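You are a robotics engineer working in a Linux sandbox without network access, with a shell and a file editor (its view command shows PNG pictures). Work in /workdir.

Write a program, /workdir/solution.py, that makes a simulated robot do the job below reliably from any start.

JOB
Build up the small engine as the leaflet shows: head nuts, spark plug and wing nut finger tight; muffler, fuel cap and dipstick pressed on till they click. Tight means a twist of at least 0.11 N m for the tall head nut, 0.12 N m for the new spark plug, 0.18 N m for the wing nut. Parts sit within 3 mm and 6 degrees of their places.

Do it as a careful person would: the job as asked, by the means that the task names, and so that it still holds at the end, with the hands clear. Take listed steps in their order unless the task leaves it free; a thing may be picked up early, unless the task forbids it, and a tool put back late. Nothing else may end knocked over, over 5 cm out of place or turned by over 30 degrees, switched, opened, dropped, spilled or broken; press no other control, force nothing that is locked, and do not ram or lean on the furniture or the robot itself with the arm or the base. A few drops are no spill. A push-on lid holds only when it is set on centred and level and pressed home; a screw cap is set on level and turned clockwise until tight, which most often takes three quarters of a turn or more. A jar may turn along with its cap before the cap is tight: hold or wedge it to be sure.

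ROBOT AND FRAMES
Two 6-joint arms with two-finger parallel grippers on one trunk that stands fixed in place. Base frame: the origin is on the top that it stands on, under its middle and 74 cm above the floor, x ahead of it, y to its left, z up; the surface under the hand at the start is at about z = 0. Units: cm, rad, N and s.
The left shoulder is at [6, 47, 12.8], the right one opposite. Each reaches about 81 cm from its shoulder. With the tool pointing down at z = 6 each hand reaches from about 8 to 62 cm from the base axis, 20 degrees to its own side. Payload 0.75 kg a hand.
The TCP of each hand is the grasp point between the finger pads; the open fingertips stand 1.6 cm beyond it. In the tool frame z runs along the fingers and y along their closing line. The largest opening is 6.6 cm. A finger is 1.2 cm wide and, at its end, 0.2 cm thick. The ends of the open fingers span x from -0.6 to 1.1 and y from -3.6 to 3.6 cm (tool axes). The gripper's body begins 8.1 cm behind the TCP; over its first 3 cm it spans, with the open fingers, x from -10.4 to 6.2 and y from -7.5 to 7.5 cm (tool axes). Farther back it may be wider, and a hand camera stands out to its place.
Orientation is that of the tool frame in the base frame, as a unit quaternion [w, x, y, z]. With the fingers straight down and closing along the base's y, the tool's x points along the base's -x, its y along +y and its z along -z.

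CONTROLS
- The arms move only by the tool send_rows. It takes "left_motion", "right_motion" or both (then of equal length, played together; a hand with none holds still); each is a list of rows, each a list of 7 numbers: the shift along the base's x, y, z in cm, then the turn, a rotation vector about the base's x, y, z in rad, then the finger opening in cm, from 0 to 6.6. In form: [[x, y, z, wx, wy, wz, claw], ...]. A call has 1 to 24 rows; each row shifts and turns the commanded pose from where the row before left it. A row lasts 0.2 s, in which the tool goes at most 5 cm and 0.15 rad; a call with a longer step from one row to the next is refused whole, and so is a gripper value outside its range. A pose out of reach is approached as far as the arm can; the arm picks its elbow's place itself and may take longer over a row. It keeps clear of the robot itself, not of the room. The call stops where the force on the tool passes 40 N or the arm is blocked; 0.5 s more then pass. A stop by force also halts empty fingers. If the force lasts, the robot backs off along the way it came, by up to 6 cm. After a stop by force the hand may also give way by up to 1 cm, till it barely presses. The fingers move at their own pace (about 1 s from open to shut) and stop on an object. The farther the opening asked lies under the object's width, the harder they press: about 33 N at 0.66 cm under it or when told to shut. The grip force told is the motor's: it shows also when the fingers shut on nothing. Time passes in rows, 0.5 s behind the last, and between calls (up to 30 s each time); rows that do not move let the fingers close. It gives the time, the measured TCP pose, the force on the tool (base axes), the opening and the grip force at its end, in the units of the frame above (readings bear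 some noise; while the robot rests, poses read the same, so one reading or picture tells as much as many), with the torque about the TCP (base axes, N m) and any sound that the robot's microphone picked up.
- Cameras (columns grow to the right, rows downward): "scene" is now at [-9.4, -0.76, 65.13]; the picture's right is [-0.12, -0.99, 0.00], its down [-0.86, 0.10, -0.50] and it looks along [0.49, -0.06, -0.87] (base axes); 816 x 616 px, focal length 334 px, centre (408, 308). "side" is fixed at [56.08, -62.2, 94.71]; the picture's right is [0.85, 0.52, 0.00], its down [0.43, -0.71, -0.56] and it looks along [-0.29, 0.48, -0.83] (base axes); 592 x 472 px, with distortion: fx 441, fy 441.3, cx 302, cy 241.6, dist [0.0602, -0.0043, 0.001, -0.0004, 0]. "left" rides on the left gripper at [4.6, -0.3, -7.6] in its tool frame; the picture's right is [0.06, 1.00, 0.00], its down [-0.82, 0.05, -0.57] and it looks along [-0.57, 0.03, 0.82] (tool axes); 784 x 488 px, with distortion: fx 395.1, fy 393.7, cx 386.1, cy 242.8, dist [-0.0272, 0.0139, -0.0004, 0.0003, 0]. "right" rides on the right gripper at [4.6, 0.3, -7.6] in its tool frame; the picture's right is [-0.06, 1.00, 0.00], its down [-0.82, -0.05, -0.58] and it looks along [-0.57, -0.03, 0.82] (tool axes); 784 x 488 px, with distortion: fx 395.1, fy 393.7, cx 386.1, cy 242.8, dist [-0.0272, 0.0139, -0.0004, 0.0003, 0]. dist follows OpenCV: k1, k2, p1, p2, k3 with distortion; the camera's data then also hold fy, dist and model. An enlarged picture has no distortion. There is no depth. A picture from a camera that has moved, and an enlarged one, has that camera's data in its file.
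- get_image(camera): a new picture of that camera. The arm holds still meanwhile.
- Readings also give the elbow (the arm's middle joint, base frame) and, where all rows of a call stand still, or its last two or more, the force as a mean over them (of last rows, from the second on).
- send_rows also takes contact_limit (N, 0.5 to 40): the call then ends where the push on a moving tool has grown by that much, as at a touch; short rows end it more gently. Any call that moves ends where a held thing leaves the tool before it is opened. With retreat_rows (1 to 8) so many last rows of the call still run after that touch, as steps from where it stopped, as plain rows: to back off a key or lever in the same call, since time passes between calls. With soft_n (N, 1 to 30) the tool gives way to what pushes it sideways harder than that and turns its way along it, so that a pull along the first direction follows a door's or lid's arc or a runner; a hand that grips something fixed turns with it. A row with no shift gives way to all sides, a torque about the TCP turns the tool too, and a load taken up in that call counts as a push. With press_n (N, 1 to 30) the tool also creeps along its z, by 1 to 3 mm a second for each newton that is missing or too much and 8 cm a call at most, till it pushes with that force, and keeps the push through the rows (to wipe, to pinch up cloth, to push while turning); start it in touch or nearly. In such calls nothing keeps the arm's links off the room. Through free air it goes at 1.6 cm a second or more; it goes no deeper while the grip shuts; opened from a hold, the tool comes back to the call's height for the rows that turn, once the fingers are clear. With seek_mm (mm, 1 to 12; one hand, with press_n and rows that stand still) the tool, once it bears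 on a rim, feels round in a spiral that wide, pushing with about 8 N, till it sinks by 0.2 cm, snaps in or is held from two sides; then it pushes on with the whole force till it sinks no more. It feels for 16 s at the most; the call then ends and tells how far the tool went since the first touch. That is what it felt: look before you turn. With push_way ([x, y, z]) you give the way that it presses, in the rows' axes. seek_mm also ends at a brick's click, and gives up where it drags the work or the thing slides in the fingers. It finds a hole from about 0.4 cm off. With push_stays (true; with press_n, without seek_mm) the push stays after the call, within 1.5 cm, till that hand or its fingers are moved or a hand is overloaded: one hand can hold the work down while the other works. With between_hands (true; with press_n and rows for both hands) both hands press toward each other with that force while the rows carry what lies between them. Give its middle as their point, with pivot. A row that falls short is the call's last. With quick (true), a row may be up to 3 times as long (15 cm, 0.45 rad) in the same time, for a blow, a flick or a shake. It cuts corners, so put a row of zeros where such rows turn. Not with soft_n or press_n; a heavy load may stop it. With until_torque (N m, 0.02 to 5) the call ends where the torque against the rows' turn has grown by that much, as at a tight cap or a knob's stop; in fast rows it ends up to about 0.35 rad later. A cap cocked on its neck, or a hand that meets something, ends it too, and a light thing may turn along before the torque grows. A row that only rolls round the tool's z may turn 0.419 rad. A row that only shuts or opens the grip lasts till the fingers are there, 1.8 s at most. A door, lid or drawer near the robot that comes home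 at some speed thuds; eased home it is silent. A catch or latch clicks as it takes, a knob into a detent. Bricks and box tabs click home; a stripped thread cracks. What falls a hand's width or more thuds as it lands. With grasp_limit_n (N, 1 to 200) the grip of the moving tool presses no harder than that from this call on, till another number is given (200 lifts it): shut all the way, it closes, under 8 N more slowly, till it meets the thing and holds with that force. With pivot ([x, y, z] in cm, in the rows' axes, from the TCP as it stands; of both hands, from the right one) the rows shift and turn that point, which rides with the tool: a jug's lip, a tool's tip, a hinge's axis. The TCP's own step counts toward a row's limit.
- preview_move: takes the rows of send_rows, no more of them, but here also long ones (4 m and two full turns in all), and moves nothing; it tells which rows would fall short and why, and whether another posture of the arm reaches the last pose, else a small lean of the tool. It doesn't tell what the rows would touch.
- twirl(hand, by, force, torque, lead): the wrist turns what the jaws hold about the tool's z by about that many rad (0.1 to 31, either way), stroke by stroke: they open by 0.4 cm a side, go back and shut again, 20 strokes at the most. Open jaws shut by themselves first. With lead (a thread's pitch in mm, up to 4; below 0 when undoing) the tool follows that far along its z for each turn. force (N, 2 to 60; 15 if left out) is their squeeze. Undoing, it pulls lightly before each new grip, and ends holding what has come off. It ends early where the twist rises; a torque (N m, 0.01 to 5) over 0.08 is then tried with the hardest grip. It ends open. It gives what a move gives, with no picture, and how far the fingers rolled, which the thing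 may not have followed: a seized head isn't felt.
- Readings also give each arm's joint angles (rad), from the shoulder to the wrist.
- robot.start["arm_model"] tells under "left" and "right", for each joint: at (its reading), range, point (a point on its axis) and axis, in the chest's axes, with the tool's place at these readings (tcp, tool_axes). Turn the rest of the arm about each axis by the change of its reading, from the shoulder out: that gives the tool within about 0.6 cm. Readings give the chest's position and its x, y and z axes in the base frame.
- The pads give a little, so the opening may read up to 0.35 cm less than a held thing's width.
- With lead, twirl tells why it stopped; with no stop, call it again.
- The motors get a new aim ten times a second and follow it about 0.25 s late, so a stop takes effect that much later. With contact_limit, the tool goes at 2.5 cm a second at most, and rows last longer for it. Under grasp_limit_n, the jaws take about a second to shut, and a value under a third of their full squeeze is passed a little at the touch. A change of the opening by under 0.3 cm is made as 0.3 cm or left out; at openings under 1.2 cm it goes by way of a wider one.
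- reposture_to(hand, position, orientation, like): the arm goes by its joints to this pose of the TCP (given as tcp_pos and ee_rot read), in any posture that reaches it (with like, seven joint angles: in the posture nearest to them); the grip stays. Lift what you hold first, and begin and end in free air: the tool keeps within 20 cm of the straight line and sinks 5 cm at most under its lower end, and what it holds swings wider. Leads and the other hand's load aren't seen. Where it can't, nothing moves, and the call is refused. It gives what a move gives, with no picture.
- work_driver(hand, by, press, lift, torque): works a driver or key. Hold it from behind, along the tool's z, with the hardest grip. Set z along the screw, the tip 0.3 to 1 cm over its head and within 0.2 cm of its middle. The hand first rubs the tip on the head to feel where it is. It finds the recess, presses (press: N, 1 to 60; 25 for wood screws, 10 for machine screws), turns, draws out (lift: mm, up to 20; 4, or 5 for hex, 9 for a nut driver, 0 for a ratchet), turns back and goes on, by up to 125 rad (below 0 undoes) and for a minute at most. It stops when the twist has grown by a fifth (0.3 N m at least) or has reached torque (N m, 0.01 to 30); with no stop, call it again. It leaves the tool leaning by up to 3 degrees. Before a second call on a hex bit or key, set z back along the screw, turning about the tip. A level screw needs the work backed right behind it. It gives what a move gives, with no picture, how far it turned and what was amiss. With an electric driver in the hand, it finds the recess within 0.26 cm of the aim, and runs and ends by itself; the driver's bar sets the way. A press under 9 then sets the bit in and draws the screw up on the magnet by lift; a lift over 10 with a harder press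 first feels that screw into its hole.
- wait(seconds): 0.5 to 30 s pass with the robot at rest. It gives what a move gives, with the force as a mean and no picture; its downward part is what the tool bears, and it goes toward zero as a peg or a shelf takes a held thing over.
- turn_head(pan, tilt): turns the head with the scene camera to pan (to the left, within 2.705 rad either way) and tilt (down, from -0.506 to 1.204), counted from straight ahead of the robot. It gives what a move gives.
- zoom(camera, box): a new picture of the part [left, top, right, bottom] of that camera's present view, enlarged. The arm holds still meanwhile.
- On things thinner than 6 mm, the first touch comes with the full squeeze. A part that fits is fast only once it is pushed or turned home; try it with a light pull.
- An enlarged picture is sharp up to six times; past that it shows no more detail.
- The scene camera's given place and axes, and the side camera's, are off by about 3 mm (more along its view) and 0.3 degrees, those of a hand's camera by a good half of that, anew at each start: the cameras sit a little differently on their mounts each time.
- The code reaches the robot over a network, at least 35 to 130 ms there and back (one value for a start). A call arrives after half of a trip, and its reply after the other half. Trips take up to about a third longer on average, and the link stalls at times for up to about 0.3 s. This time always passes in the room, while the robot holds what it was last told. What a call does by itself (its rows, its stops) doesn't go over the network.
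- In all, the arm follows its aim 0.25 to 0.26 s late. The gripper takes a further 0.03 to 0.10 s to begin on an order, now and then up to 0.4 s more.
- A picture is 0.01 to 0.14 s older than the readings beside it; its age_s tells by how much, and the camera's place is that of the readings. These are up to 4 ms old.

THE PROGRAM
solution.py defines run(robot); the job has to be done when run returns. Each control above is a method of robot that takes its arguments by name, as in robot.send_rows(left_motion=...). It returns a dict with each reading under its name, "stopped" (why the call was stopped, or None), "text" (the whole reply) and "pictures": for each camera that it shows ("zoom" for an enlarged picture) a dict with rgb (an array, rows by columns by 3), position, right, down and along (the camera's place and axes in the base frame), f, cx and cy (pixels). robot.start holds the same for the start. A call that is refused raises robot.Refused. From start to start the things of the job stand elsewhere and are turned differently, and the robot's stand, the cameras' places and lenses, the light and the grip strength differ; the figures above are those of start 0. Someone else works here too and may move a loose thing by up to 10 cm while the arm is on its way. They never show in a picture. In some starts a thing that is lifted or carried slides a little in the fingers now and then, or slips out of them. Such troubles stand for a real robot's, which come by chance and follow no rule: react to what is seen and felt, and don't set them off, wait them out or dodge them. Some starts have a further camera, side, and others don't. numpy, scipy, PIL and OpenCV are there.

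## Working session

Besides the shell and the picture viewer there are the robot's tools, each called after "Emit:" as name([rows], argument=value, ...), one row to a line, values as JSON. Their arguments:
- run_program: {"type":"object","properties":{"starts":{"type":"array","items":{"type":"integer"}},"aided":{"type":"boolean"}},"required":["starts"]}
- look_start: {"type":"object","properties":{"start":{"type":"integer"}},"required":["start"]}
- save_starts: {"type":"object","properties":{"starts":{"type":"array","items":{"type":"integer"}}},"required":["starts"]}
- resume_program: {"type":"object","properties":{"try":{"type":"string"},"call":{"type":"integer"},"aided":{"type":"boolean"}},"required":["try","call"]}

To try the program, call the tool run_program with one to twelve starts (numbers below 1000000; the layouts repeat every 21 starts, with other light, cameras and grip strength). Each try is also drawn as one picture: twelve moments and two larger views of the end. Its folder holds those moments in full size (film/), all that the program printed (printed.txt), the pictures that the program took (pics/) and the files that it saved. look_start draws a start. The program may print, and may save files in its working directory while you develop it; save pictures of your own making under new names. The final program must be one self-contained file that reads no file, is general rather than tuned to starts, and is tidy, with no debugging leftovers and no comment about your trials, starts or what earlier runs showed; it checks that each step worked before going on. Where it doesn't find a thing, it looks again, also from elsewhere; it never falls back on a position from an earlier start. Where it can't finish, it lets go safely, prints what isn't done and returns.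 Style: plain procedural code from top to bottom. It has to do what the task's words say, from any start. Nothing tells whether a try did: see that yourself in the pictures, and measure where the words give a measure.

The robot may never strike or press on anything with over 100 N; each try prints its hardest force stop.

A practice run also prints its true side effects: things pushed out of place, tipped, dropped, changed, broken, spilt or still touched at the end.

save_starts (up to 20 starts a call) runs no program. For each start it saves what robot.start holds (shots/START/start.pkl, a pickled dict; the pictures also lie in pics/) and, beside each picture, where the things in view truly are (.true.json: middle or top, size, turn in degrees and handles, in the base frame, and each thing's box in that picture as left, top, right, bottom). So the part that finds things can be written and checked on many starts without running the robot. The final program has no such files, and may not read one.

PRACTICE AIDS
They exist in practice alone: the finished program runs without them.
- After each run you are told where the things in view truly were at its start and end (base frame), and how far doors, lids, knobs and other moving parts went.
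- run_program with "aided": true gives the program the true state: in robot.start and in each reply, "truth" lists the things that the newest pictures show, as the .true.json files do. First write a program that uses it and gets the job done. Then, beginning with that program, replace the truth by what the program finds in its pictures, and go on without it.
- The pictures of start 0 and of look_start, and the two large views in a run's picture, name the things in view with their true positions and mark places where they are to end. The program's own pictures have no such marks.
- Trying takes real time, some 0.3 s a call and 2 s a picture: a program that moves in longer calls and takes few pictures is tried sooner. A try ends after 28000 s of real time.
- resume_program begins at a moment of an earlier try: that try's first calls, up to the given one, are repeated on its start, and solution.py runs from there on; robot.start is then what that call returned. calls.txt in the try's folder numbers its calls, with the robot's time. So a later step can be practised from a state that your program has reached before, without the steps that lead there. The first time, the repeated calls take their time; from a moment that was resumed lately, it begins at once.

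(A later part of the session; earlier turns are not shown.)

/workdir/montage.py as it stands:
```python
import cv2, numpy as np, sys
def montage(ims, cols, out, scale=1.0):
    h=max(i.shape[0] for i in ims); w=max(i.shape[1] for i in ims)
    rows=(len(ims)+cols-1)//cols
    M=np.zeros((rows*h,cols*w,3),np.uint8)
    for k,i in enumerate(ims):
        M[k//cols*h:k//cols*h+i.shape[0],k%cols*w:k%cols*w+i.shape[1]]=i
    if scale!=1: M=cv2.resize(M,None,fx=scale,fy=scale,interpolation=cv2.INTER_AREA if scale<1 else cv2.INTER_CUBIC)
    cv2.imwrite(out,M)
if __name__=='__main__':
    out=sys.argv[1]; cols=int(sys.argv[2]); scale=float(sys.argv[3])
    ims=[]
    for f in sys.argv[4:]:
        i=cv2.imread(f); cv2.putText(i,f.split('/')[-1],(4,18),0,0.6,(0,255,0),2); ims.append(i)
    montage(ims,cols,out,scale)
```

View /workdir/v/a.png

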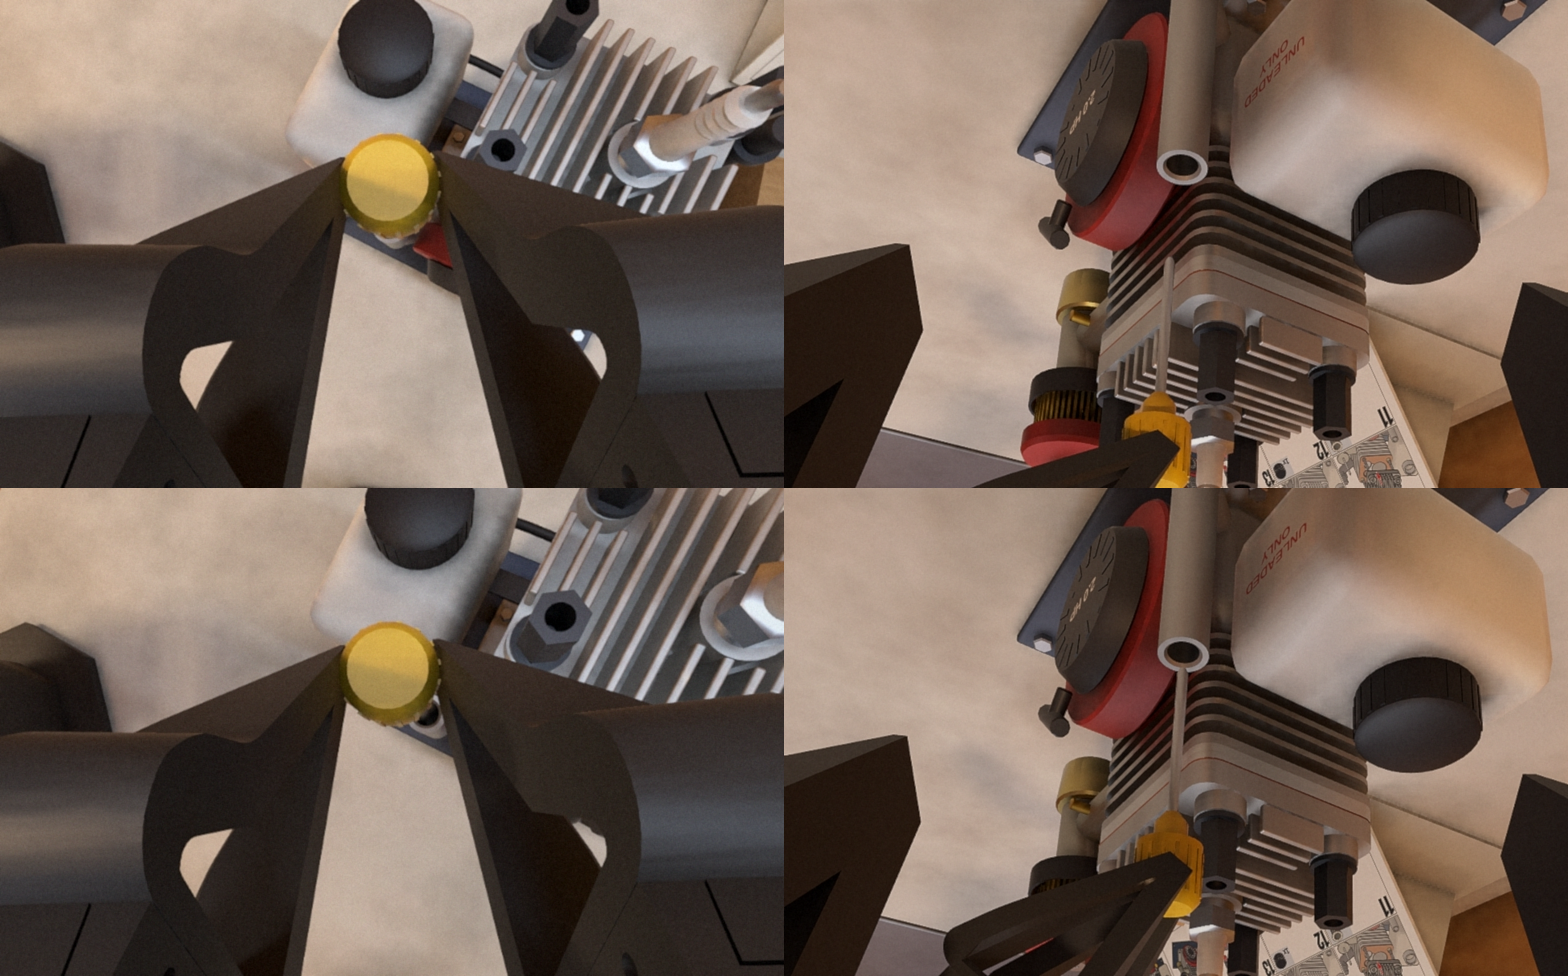

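```bash
cd /workdir && cat src/e_vision.py | sed -n 1,400p
```

```text
# ---------------------------------------------------------------- fitting shapes to pictures

RAY_STEPS = np.cumsum(np.r_[np.linspace(0.07, 0.45, 40), np.linspace(0.5, 1.0, 40)])


def make_view(picture, frame=None):
    """A picture with its camera; hulls and things list what may stand in the way."""
    if frame is None:
        axes = np.array([picture['right'], picture['down'], picture['along']]).T
        frame = pose(picture['position'], Rotation.from_matrix(axes).as_matrix())
    return SimpleNamespace(rgb=picture['rgb'], frame=frame, levels={}, hulls=[], things=[],
                           focal=np.array([picture['f'], picture.get('fy', picture['f'])]),
                           centre=np.array([picture['cx'], picture['cy']]) - 0.5,
                           dist=np.array(picture.get('dist', np.zeros(5)), float),
                           size=np.array(picture['rgb'].shape[1::-1]))


def project(view, points):
    local = place(inverse(view.frame), points)
    depth = np.maximum(local[..., 2], 1e-3)
    x, y = local[..., 0] / depth, local[..., 1] / depth
    k1, k2, p1, p2, _ = view.dist
    r2 = np.minimum(x * x + y * y, 4.0)
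    bend = 1 + k1 * r2 + k2 * r2 * r2
    return np.stack([x * bend + 2 * p1 * x * y + p2 * (r2 + 2 * x * x),
                     y * bend + p1 * (r2 + 2 * y * y) + 2 * p2 * x * y], -1) * view.focal + view.centre


def in_picture(view, pixels):
    return ((pixels > 4) & (pixels < view.size - 5)).all(-1)


def shows_in(view, corners):
    """Whether something with these corners may reach into the picture."""
    pixels = project(view, corners)
    return place(inverse(view.frame), corners)[:, 2].max() > 0 and (pixels.max(0) > 0).all() and (pixels.min(0) < view.size).all()


def pixels_per_cm(view, point):
    return view.focal[0] / max(place(inverse(view.frame), point)[2], 1.0)


def level_image(view, level):
    """The logarithm of the picture, halved in size so many times."""
    if level not in view.levels:
        view.levels[level] = cv2.pyrDown(level_image(view, level - 1)) if level else \
            cv2.GaussianBlur(np.log(view.rgb.astype(np.float32) + 16), (0, 0), 0.7)
    return view.levels[level]


def sample(image, pixels):
    flat = pixels.reshape(len(pixels), -1, 2).astype(np.float32)
    values = cv2.remap(image, flat, None, cv2.INTER_LINEAR, borderMode=cv2.BORDER_REPLICATE)
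    return values.reshape(pixels.shape[:-1] + image.shape[2:])


def hidden_by_shape(shape, frame, points, eye, margin=0.0):
    points, eye = place(inverse(frame), points), place(inverse(frame), eye)
    ways = unit(eye - points)
    ahead = np.einsum('ij,ij->i', shape.middle - points, ways)
    near = norm(points + ways * np.maximum(ahead, 0)[:, None] - shape.middle, axis=1) < shape.size + margin
    if not near.any():
        return near
    start = np.maximum(ahead[near] - shape.size, 0)[:, None]
    steps = np.minimum(start + RAY_STEPS[RAY_STEPS < 2 * shape.size], norm(eye - points[near], axis=1)[:, None])
    rays = points[near, None] + ways[near, None] * steps[..., None]
    near[near] = distance_to(shape, rays).min(1) < margin - 0.2 * shape.step
    return near


def hidden_by_hull(planes, points, eye):
    height, rate = points @ planes[:, :3].T + planes[:, 3], (eye - points) @ planes[:, :3].T
    cut = -height / np.where(np.abs(rate) < 1e-9, 1e-9, rate)
    return np.where(rate < 0, cut, 0).max(1).clip(0) < np.where(rate >= 0, cut, 1).min(1).clip(max=1)


def unhidden(view, points, margin=0.0):
    """Which of the points the view shows."""
    eye = view.frame[:3, 3]
    seen = in_picture(view, project(view, points))
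    for planes in view.hulls:
        seen[seen] = ~hidden_by_hull(planes - [0, 0, 0, margin], points[seen], eye)
    for shape, frame in view.things:
        seen[seen] = ~hidden_by_shape(shape, frame, points[seen], eye, margin)
    return seen


def own_edges(shape, frame, eye, most):
    """Edge samples, in the shape's frame, that the shape itself doesn't hide."""
    eye = place(inverse(frame), eye)
    grazed, real = contour(shape.flanks, eye)
    edges = np.vstack([shape.creases, grazed[real]])
    edges = edges[np.abs(distance_to(shape, edges[:, :3])) < 0.6 * shape.step]
    edges = edges[norm(np.cross(edges[:, 3:], unit(eye - edges[:, :3])), axis=1) > 0.25]
    edges = edges[np.linspace(0, len(edges) - 1, min(len(edges), most)).astype(int)]
    return edges[~hidden_by_shape(shape, np.eye(4), edges[:, :3], eye)]


def visible_edges(shape, frame, view, most=2500):
    edges = own_edges(shape, frame, view.frame[:3, 3], most)
    return edges[unhidden(view, place(frame, edges[:, :3]))]


def edge_pixels(view, frame, edges):
    """Where edge samples fall in the picture, and their normals there."""
    pixels = project(view, place(frame, edges[:, :3]))
    tangents = unit(project(view, place(frame, edges[:, :3] + 0.01 * edges[:, 3:])) - pixels)
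    return pixels, tangents[:, ::-1] * [-1, 1]


def seek_edges(view, pixels, normals, reach):
    """The offset along each normal to the likeliest edge within reach, and how sure that edge is."""
    level = int(np.clip(np.log2(reach / 4), 0, 3))
    pitch = max(reach / 6, 0.5)
    count = int(np.ceil(reach / pitch)) + 2
    offsets = np.arange(-count, count + 1) * pitch
    line = (pixels[:, None] + normals[:, None] * offsets[:, None]) / 2 ** level
    aside = 1.2 * (normals[:, ::-1] * [-1, 1])[:, None]
    image = level_image(view, level)
    before, middle, after = (sample(image, line + k * aside) for k in (-1, 0, 1))
    profile = before + middle + after
    slope = norm(profile[:, 2:] - profile[:, :-2], axis=-1) / (6 * pitch / 2 ** level)
    askew = norm(after - before, axis=-1)[:, 2:-2] / 2.4
    left, peak, right = slope[:, :-2], slope[:, 1:-1], slope[:, 2:]
    sure = (peak > left) * (peak >= right) * peak ** 2 / (peak ** 2 + 6 * askew ** 2 + 0.035 ** 2)
    merit = sure * peak ** 0.3 * np.exp(-(offsets[2:-2] / reach) ** 2)
    best = np.arange(len(pixels)), merit.argmax(1)
    fine = (left - right)[best] / np.minimum(2 * (left - 2 * peak + right)[best], -1e-9)
    return offsets[2:-2][best[1]] + pitch * fine.clip(-0.5, 0.5), sure[best]


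def freedom(pivot, shifts, turns, axes=np.eye(3)):
    """How uncertain a pose is: the spreads along and about three axes through a pivot."""
    twists = np.zeros((6, 6))
    twists[:3, :3], twists[3:, 3:] = axes * shifts, axes * turns
    return SimpleNamespace(pivot=np.array(pivot, float), twists=twists)


def moved(frame, free, amounts):
    twist = free.twists @ amounts
    return shifted(turned(frame, twist[3:], free.pivot), twist[:3])


def edge_rates(view, points, normals, free):
    """How many pixels each point moves along its normal for each of the freedoms."""
    base = project(view, points)
    gradient = np.stack([((project(view, points + 1e-3 * axis) - base) * normals).sum(1) * 1e3
                         for axis in np.eye(3)], 1)
    return np.c_[gradient, np.cross(points - free.pivot, gradient)] @ free.twists


def fit(shape, start, views, free, reaches, amounts=None, most=2500):
    """Fits a shape's pose to the edges in some views; each reach (cm) gives a finer round."""
    amounts = np.zeros(6) if amounts is None else np.array(amounts, float)
    information, score, count = np.eye(6), 0.0, 0
    for stage, reach in enumerate(reaches):
        frame = moved(start, free, amounts)
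        if stage in (0, len(reaches) // 2):
            samples = [(view, visible_edges(shape, frame, view, most)) for view in views]
        rows = []
        for view, edges in samples:
            if len(edges) >= 8:
                points = place(frame, edges[:, :3])
                scale = pixels_per_cm(view, np.median(points, 0))
                span = max(reach * scale, 1.6)
                pixels, normals = edge_pixels(view, frame, edges)
                offsets, sure = seek_edges(view, pixels, normals, span)
                noise = np.hypot(0.3, 0.008 * scale) * np.sqrt(1 + len(edges) / 60) + 0.1 * span
                rows.append(np.c_[edge_rates(view, points, normals, free), offsets, sure,
                                  np.tile([span, noise, np.hypot(0.8, 0.025 * scale)], (len(edges), 1))])
        if not rows:
            break
        rows = np.vstack(rows)
        rates, (offsets, sure, span, noise, tolerance) = rows[:, :6], rows[:, 6:].T
        change = np.zeros(6)
        for width in (0.7, 0.5, 0.35, 0.3):
            weights = sure / (1 + ((offsets - rates @ change) / (width * span)) ** 2) ** 2 / noise ** 2
            information = np.eye(6) + (rates.T * weights) @ rates
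            change = np.linalg.solve(information, (rates.T * weights) @ offsets - amounts)
        amounts += change
        score = np.mean(sure * np.exp(-0.5 * ((offsets - rates @ change) / tolerance) ** 2))
        count = len(rows)
    return SimpleNamespace(frame=moved(start, free, amounts), amounts=amounts, score=score, count=count,
                           free=free, information=information)


def evidence(result, bonus=0.0):
    """How many more of a fit's edge samples match than would by chance."""
    return (result.score + bonus - 0.35) * result.count


def direction_image(view, level):
    """The doubled angle of the edges in the picture, as complex numbers of length one at most."""
    if ('direction', level) not in view.levels:
        image = level_image(view, level)
        gradient = (cv2.Sobel(image, -1, 1, 0) + 1j * cv2.Sobel(image, -1, 0, 1)) / 8
        doubled = (gradient ** 2).sum(-1) / ((np.abs(gradient) ** 2).sum(-1) + 0.05 ** 2)
        view.levels['direction', level] = cv2.GaussianBlur(
            np.dstack([doubled.real, doubled.imag]), (0, 0), 0.8).view(np.complex64)[..., 0]
    return view.levels['direction', level]


def slide_scores(view, pixels, normals, level, reach):
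    """How well edge samples match the picture for each shift up to reach (pixels of that level)."""
    image = direction_image(view, level)
    cells = np.round(pixels / 2 ** level).astype(int)
    low, high = cells.min(0) - reach, cells.max(0) + reach + 1
    patch = cv2.warpAffine(image[..., None].view(np.float32), np.c_[np.eye(2), -low], tuple(high - low),
                           flags=cv2.INTER_NEAREST)
    stencil = np.zeros((*(high - low - 2 * reach)[::-1], 2), np.float32)
    doubled = (normals @ [1, 1j]) ** 2
    np.add.at(stencil, tuple((cells - low - reach).T[::-1]), np.c_[doubled.real, doubled.imag])
    return cv2.matchTemplate(patch, stencil, cv2.TM_CCORR) / len(pixels)


def best_shifts(scores, level, count):
    """The highest peaks of slide_scores, as (score, shift in pixels)."""
    rows, columns = np.nonzero(scores == cv2.dilate(scores, np.ones((3, 3))))
    order = np.argsort(-scores[rows, columns])[:count]
    return [(scores[rows[k], columns[k]], (np.array([columns[k], rows[k]]) - len(scores) // 2) * 2 ** level)
            for k in order]


def amounts_for_shift(view, point, free, shift):
    """The least unlikely change of pose that moves a point by a shift in the picture."""
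    rates = edge_rates(view, np.array([point, point]), np.eye(2), free)
    return rates.T @ np.linalg.solve(rates @ rates.T + np.eye(2), shift)


def search(shape, starts, views, free, reach, tries=3, most=2500):
    """Fits a shape that may be up to reach (cm) off one of some starting poses."""
    grain, guesses = np.clip(shape.size / 30, 0.04, 0.16), []
    for view in views:
        scale, peaks = pixels_per_cm(view, place(starts[0], shape.middle)), []
        level = int(np.clip(round(np.log2(grain * scale)), 0, 3))
        for start in starts:
            edges = visible_edges(shape, start, view, min(most, 1200))
            if len(edges) >= 8:
                scores = slide_scores(view, *edge_pixels(view, start, edges), level, int(reach * scale / 2 ** level) + 1)
                peaks += [(score, start, shift) for score, shift in best_shifts(scores, level, tries)]
        peaks = sorted(peaks, key=lambda peak: -peak[0])[:tries]
        guesses += [(start, amounts_for_shift(view, place(start, shape.middle), free, shift))
                    for score, start, shift in peaks if score >= 0.65 * peaks[0][0]]
    reaches = (grain * np.array([4, 3, 2, 1.4, 1, 0.7, 0.5])).clip(0.04)
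    fits = [fit(shape, start, views, free, reaches, amounts, most) for start, amounts in [*guesses, (starts[0], None)]]
    fullest = max(result.count for result in fits) + 1
    return max(fits, key=lambda result: result.score * (result.count / fullest) ** 0.25 - 0.002 * result.amounts @ result.amounts)
```

```bash
cd /workdir && cat src/g_world.py; cat cam.py; grep -n -A22 "^def park" src/*.py | cut -d- -f3- | cut -c1-170
```

```text
# ---------------------------------------------------------------- what is known of the robot and the room

class Trouble(Exception):
    """Something didn't go as planned."""


def ask(control, **arguments):
    reply = getattr(world.robot, control)(**arguments)
    if 'time_s' in reply:
        world.reading, world.clicked = reply, world.clicked or 'snap' in str(reply.get('heard'))
    return reply


def read_tool(hand):
    return pose(world.reading[hand + '_tcp_pos'], Rotation.from_quat(np.roll(world.reading[hand + '_ee_rot'], -1)).as_matrix())


def read_joints(hand, read):
    return backward(hand, shifted(read, stand_error(hand)))


def joints_now(hand):
    return read_joints(hand, read_tool(hand)) + joint_errors(hand)


def tool_now(hand):
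    return forward(hand, joints_now(hand))


def width_now(hand):
    return world.reading[hand + '_gripper_width']


def engine_pose(errors):
    return pose(errors[:3], about_z(errors[3]))


def camera_pose(camera, read, errors):
    """Where a camera truly is when its pose reads so."""
    errors = errors[FIRST_ERROR[camera]:]
    if camera in HANDS:
        mount = world.arms[camera].mount
        tool = forward(camera, read_joints(camera, read @ inverse(mount)) + errors[:6])
        read, errors = shifted(tool, errors[6:9] - stand_error(camera)) @ mount, errors[9:]
    return read @ pose(errors[:3], turn(errors[3:6]))


def sighting_misfit(sighting, errors):
    expected = inverse(camera_pose(sighting.camera, sighting.read, errors)) @ engine_pose(errors)
    change = inverse(sighting.seen) @ expected
    return sighting.weight @ np.r_[place(change, UP * DECK) - UP * DECK, turn_vector(change[:3, :3])]


def calibrate():
    """Finds the errors of the readings that best explain all sightings of the engine."""
    for _ in range(2):
        normal, pull = np.diag(ERROR_SPREADS ** -2), -world.errors / ERROR_SPREADS ** 2
        for sighting in world.sightings:
            first = FIRST_ERROR[sighting.camera]
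            used = np.r_[:4, first:first + (15 if sighting.camera in HANDS else 6)]
            misfit = sighting_misfit(sighting, world.errors)
            if sighting.rates is None or len(world.sightings) < 12:
                sighting.rates = np.array([(sighting_misfit(sighting, world.errors + 1e-5 * step) - misfit) / 1e-5
                                           for step in np.eye(len(pull))[used]])
            trust = 1 / (1 + sighting.settled * (misfit @ misfit) / 30)
            normal[np.ix_(used, used)] += trust * sighting.rates @ sighting.rates.T
            pull[used] -= trust * sighting.rates @ misfit
        world.errors = world.errors + np.linalg.solve(normal, pull)
    world.engine = engine_pose(world.errors)


def things(without=()):
    """The name and pose of everything that stands about or is held."""
    found = [('engine', world.engine), *world.furniture.items()]
    for part in world.parts:
        if part.frame is not None and not any(part is left_out for left_out in without):
            found.append((part.name, tool_now(part.hand) @ part.in_hand if part.hand else part.frame))
    return found


def lens_view(camera, frame):
    """What a camera would show from a pose, without the picture."""
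    return SimpleNamespace(**{**vars(world.lenses[camera]), 'frame': frame, 'hulls': [], 'things': []})


def hide_behind_robot(view, camera, postures):
    """Tells a view what of the robot stands in its way; of a camera's own arm, only the fingers do."""
    pieces = [(corners, 0.3) for corners in POST_CORNERS[1:]]
    for hand, joints in postures.items():
        elbow, wrist, tool = arm_links(hand, joints)
        corners = [place(tool, piece) for piece in hand_pieces(width_now(hand))]
        corners += [link_corners(elbow, wrist, 3.2), link_corners(SHOULDER[hand], elbow, 4.5)]
        pieces += [(piece, 0.12) for piece in corners[:6]] + [(piece, 0.3) for piece in corners[6:] if hand != camera]
    view.hulls = [hull_planes(corners, margin) for corners, margin in pieces if shows_in(view, corners)]
    return view


def look(camera, at=None, half=12.0):
    """A new view, enlarged round a point if one is given."""
    if at is None:
        picture = ask('get_image', camera=camera)['pictures'][camera]
    else:
        whole = lens_view(camera, tool_now(camera) @ world.arms[camera].mount if camera in HANDS else world.lenses[camera].frame)
        size = whole.size / np.clip(whole.size[1] / (2 * half * pixels_per_cm(whole, at)), 1.2, 6)
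        corner = np.clip(project(whole, at) - size / 2, 0, whole.size - size)
        picture = ask('zoom', camera=camera, box=[int(v) for v in (*corner, *(corner + size))])['pictures']['zoom']
    view = make_view(picture)
    view.camera, view.read = camera, view.frame
    view.frame = camera_pose(camera, view.read, world.errors)
    return hide_behind_robot(view, camera, {hand: joints_now(hand) for hand in HANDS})


def hide_behind(views, without=(), engine=True):
    """Tells the views which things may stand in the way of the one sought."""
    for view in views:
        view.things = [(bulk_of(name), frame) for name, frame in things(without)[not engine:]
                       if shows_in(view, box_corners(shape_of(name), frame))]
    return views


def fit_engine(view, reach):
    """The engine as a view shows it, if it does; it may be so far from where it is thought to be."""
    hide_behind([view], engine=False)
    free = freedom(place(world.engine, UP * DECK), [0.6 * reach] * 3, [reach * (0.025 if view.camera in HANDS else 0.008)] * 3)
    starts = [turned(world.engine, view.frame[:3, 2] * angle, free.pivot)
              for angle in np.arange(-int(reach / 2), int(reach / 2) + 1) * 0.04]
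    result = search(shape_of('engine'), starts, [view], free, reach) if reach > 0.5 else \
        fit(shape_of('engine'), world.engine, [view], free, [0.3, 0.2, 0.15, 0.1, 0.07, 0.05])
    return result if result.score > 0.38 and result.count > 120 else None


def sight_engine(view, reach=0.25):
    """Learns from a view of the engine, and gives the engine's pose as that view shows it."""
    result = fit_engine(view, reach)
    if result is None:
        return None
    spread = np.kron(np.eye(2), result.frame[:3, :3].T) @ result.free.twists
    doubt = spread @ np.linalg.inv(result.information - 0.999 * np.eye(6)) @ spread.T + np.diag([0.02] * 3 + [0.1 * DEG] * 3) ** 2
    seen = inverse(view.frame) @ result.frame
    world.sightings.append(SimpleNamespace(camera=view.camera, read=view.read, seen=seen, rates=None, settled=reach <= 0.5,
                                           weight=np.linalg.cholesky(np.linalg.inv(doubt)).T))
    calibrate()
    view.frame = camera_pose(view.camera, view.read, world.errors)
    return view.frame @ seen
import numpy as np, json, cv2
from lib import *
def loadcam(f):
    c=json.load(open(f+'.json')); c['rgb']=cv2.imread(f+'.png')[:,:,::-1].copy(); return c
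def campose(c):
    R=np.array([c['right'],c['down'],c['along']]).T; u,_,v=np.linalg.svd(R); return T_(u@v,c['position'])
def Kd(c): return np.array([[c['f'],0,c['cx']],[0,c.get('fy',c['f']),c['cy']],[0,0,1.]]), np.array(c.get('dist',[0,0,0,0,0]),float)
def rays(c,uv,T=None):
    K,d=Kd(c); n=cv2.undistortPoints(np.array(uv,float).reshape(-1,1,2),K,d).reshape(-1,2)
    T=campose(c) if T is None else T
    v=np.c_[n,np.ones(len(n))]@T[:3,:3].T
    return T[:3,3],v/np.linalg.norm(v,axis=1)[:,None]
def proj(c,P,T=None):
    K,d=Kd(c); T=campose(c) if T is None else T
    X=(np.array(P,float).reshape(-1,3)-T[:3,3])@T[:3,:3]; x=X[:,0]/X[:,2]; y=X[:,1]/X[:,2]; r=x*x+y*y; k=1+d[0]*r+d[1]*r*r
    return np.c_[K[0,0]*(x*k+2*d[2]*x*y+d[3]*(r+2*x*x))+K[0,2],K[1,1]*(y*k+d[2]*(r+2*y*y)+2*d[3]*x*y)+K[1,2]]
def tri(obs):
    A=np.zeros((3,3)); b=np.zeros(3); L=[]
    for o in obs:
        p,v=rays(o[0],[o[1]],o[2] if len(o)>2 else None); v=v[0]; M=np.eye(3)-np.outer(v,v); A+=M; b+=M@p; L.append((M,p))
    X=np.linalg.solve(A,b); return X,max(np.linalg.norm(M@(X-p)) for M,p in L)
import glob
def loadrun(d):
    L=pickle.load(open(d+'/log.pkl','rb')); F=[f[:-4] for f in sorted(glob.glob(d+'/pics/*.png')) if not f.split('/')[-1].startswith('000_')]
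    P=[e for e in L if e['pics']]; assert len(P)==len(F),(len(P),len(F))
    for e,f in zip(P,F): e['f']=f; e['cam']=e['k']['camera']
    return L,P
src/h_motion.py:272:def park(hand, watching=False):
    """Takes an arm out of the way, with its camera on the engine if it is to watch."""
    posture = REST_POSTURE + watching * np.array([heading(world.engine[:3, 3] - SHOULDER[hand]), 0, 0, 0, -0.5, 0])
    if np.abs(joints_now(hand) - posture).max() > 0.1:
        travel(hand, posture, 6.6)


def clears_base(hand, path, opening):
    """Whether the robot lets the hand come as near to the arm's own base as in these postures, with a little to spare."""
    tools = forward(hand, path)
    inward = (SHOULDER[hand] - tools[:, :3, 3]) * [1, 1, 0]
    if norm(inward, axis=1).min() > 30:
        return True
    closer = [aim_for(hand, joints) for joints in backward(hand, shifted(tools, 0.5 * unit(inward)))]
    tools = forward(hand, np.vstack([np.linspace(world.arms[hand].aim, raised(hand, closer[0], 20), 6), closer]))
    rows = [[*difference(a, b).tolist(), min(opening + 0.5, 6.6)] for a, b in zip(tools, tools[1:])]
    return 'fall short' not in ask('preview_move', **{hand + '_motion': rows})['text']
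```

```bash
cd /workdir && cat > t_dip.py <<'E'
import glob,cv2,numpy as np,json,pickle
from montage import montage
out={}
for d in sorted(glob.glob('runs/048_*')+glob.glob('runs/050_*')+glob.glob('runs/053_*')+glob.glob('runs/054_*')):
    F=sorted(glob.glob(d+'/pics/*.png'),key=lambda f:int(f.split('/')[-1].split('_')[0]))
    hits=[]
    for i in range(int(len(F)*0.5),len(F)-2):
        if ('left' in F[i] or 'right' in F[i]) and 'zoom' in F[i+1] and 'zoom' in F[i+2]:
            im=cv2.imread(F[i])[130:230,345:435]; h=cv2.cvtColor(im,cv2.COLOR_BGR2HSV)
            if ((h[...,0]>17)&(h[...,0]<35)&(h[...,1]>120)).mean()>0.45: hits.append(i)
    out[d]=[F[i:i+3] for i in hits]
    print(d[5:],[F[i].split('/')[-1][:-4] for i in hits])
pickle.dump(out,open('dip.pkl','wb'))
ims=[]
for d,h in out.items():
    if len(h)>=2:
        im=cv2.imread(h[1][0])[40:290,270:520].copy(); im=cv2.resize(im,(230,230)); cv2.putText(im,d[-3:],(3,15),0,0.5,(255,255,0),2); ims.append(im)
montage(ims,7,'v/a.png')
E
rm -f v/a.png; python3 t_dip.py | awk '{printf "%s  ", $0} NR%2==0 {print ""}'
```

```text
048_start105 ['1353_right']  048_start106 []  
048_start107 ['1320_right', '1325_right']  048_start108 ['1423_right', '1428_right']  
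048_start109 ['1294_right', '1305_right']  048_start110 ['1262_right']  
048_start111 ['1238_right', '1242_right']  048_start112 ['1362_right']  
048_start113 ['1308_right', '1318_right']  048_start114 ['1306_right', '1311_right']  
048_start115 []  050_start116 ['1327_right', '1332_right']  
050_start117 ['1276_right', '1281_right']  050_start118 ['1414_right', '1422_right']  
050_start119 ['1347_right', '1391_right', '1408_right']  050_start120 ['1264_right', '1270_right']  
050_start121 ['1349_right', '1358_right']  050_start122 ['1368_right', '1377_right']  
050_start123 ['1212_right', '1217_right']  050_start124 ['1273_right', '1279_right', '1294_right']  
050_start125 []  053_start210 ['1376_right', '1381_right', '1403_right', '1424_right', '1445_right', '1467_right', '1488_right']  
053_start211 ['1386_right', '1396_right']  053_start212 ['1280_right', '1285_right']  
053_start213 ['1244_right', '1254_right']  053_start214 ['1247_right', '1253_right']  
053_start215 []  053_start216 ['1245_right', '1255_right']  
053_start217 ['1278_right', '1284_right']  053_start218 []  
053_start219 ['1277_right', '1287_right']  053_start220 ['1282_right', '1287_right']  
054_start221 ['1378_right', '1383_right', '1392_right']  054_start222 ['1222_right', '1230_right']  
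054_start223 ['1300_right', '1311_right']  054_start224 []  
054_start225 ['1368_right', '1376_right', '1391_right']  054_start226 []  
054_start227 ['1280_right', '1285_right']  054_start228 ['1242_right', '1247_right']  
054_start229 ['1447_right', '1454_right', '1465_right']  054_start230 []  
```

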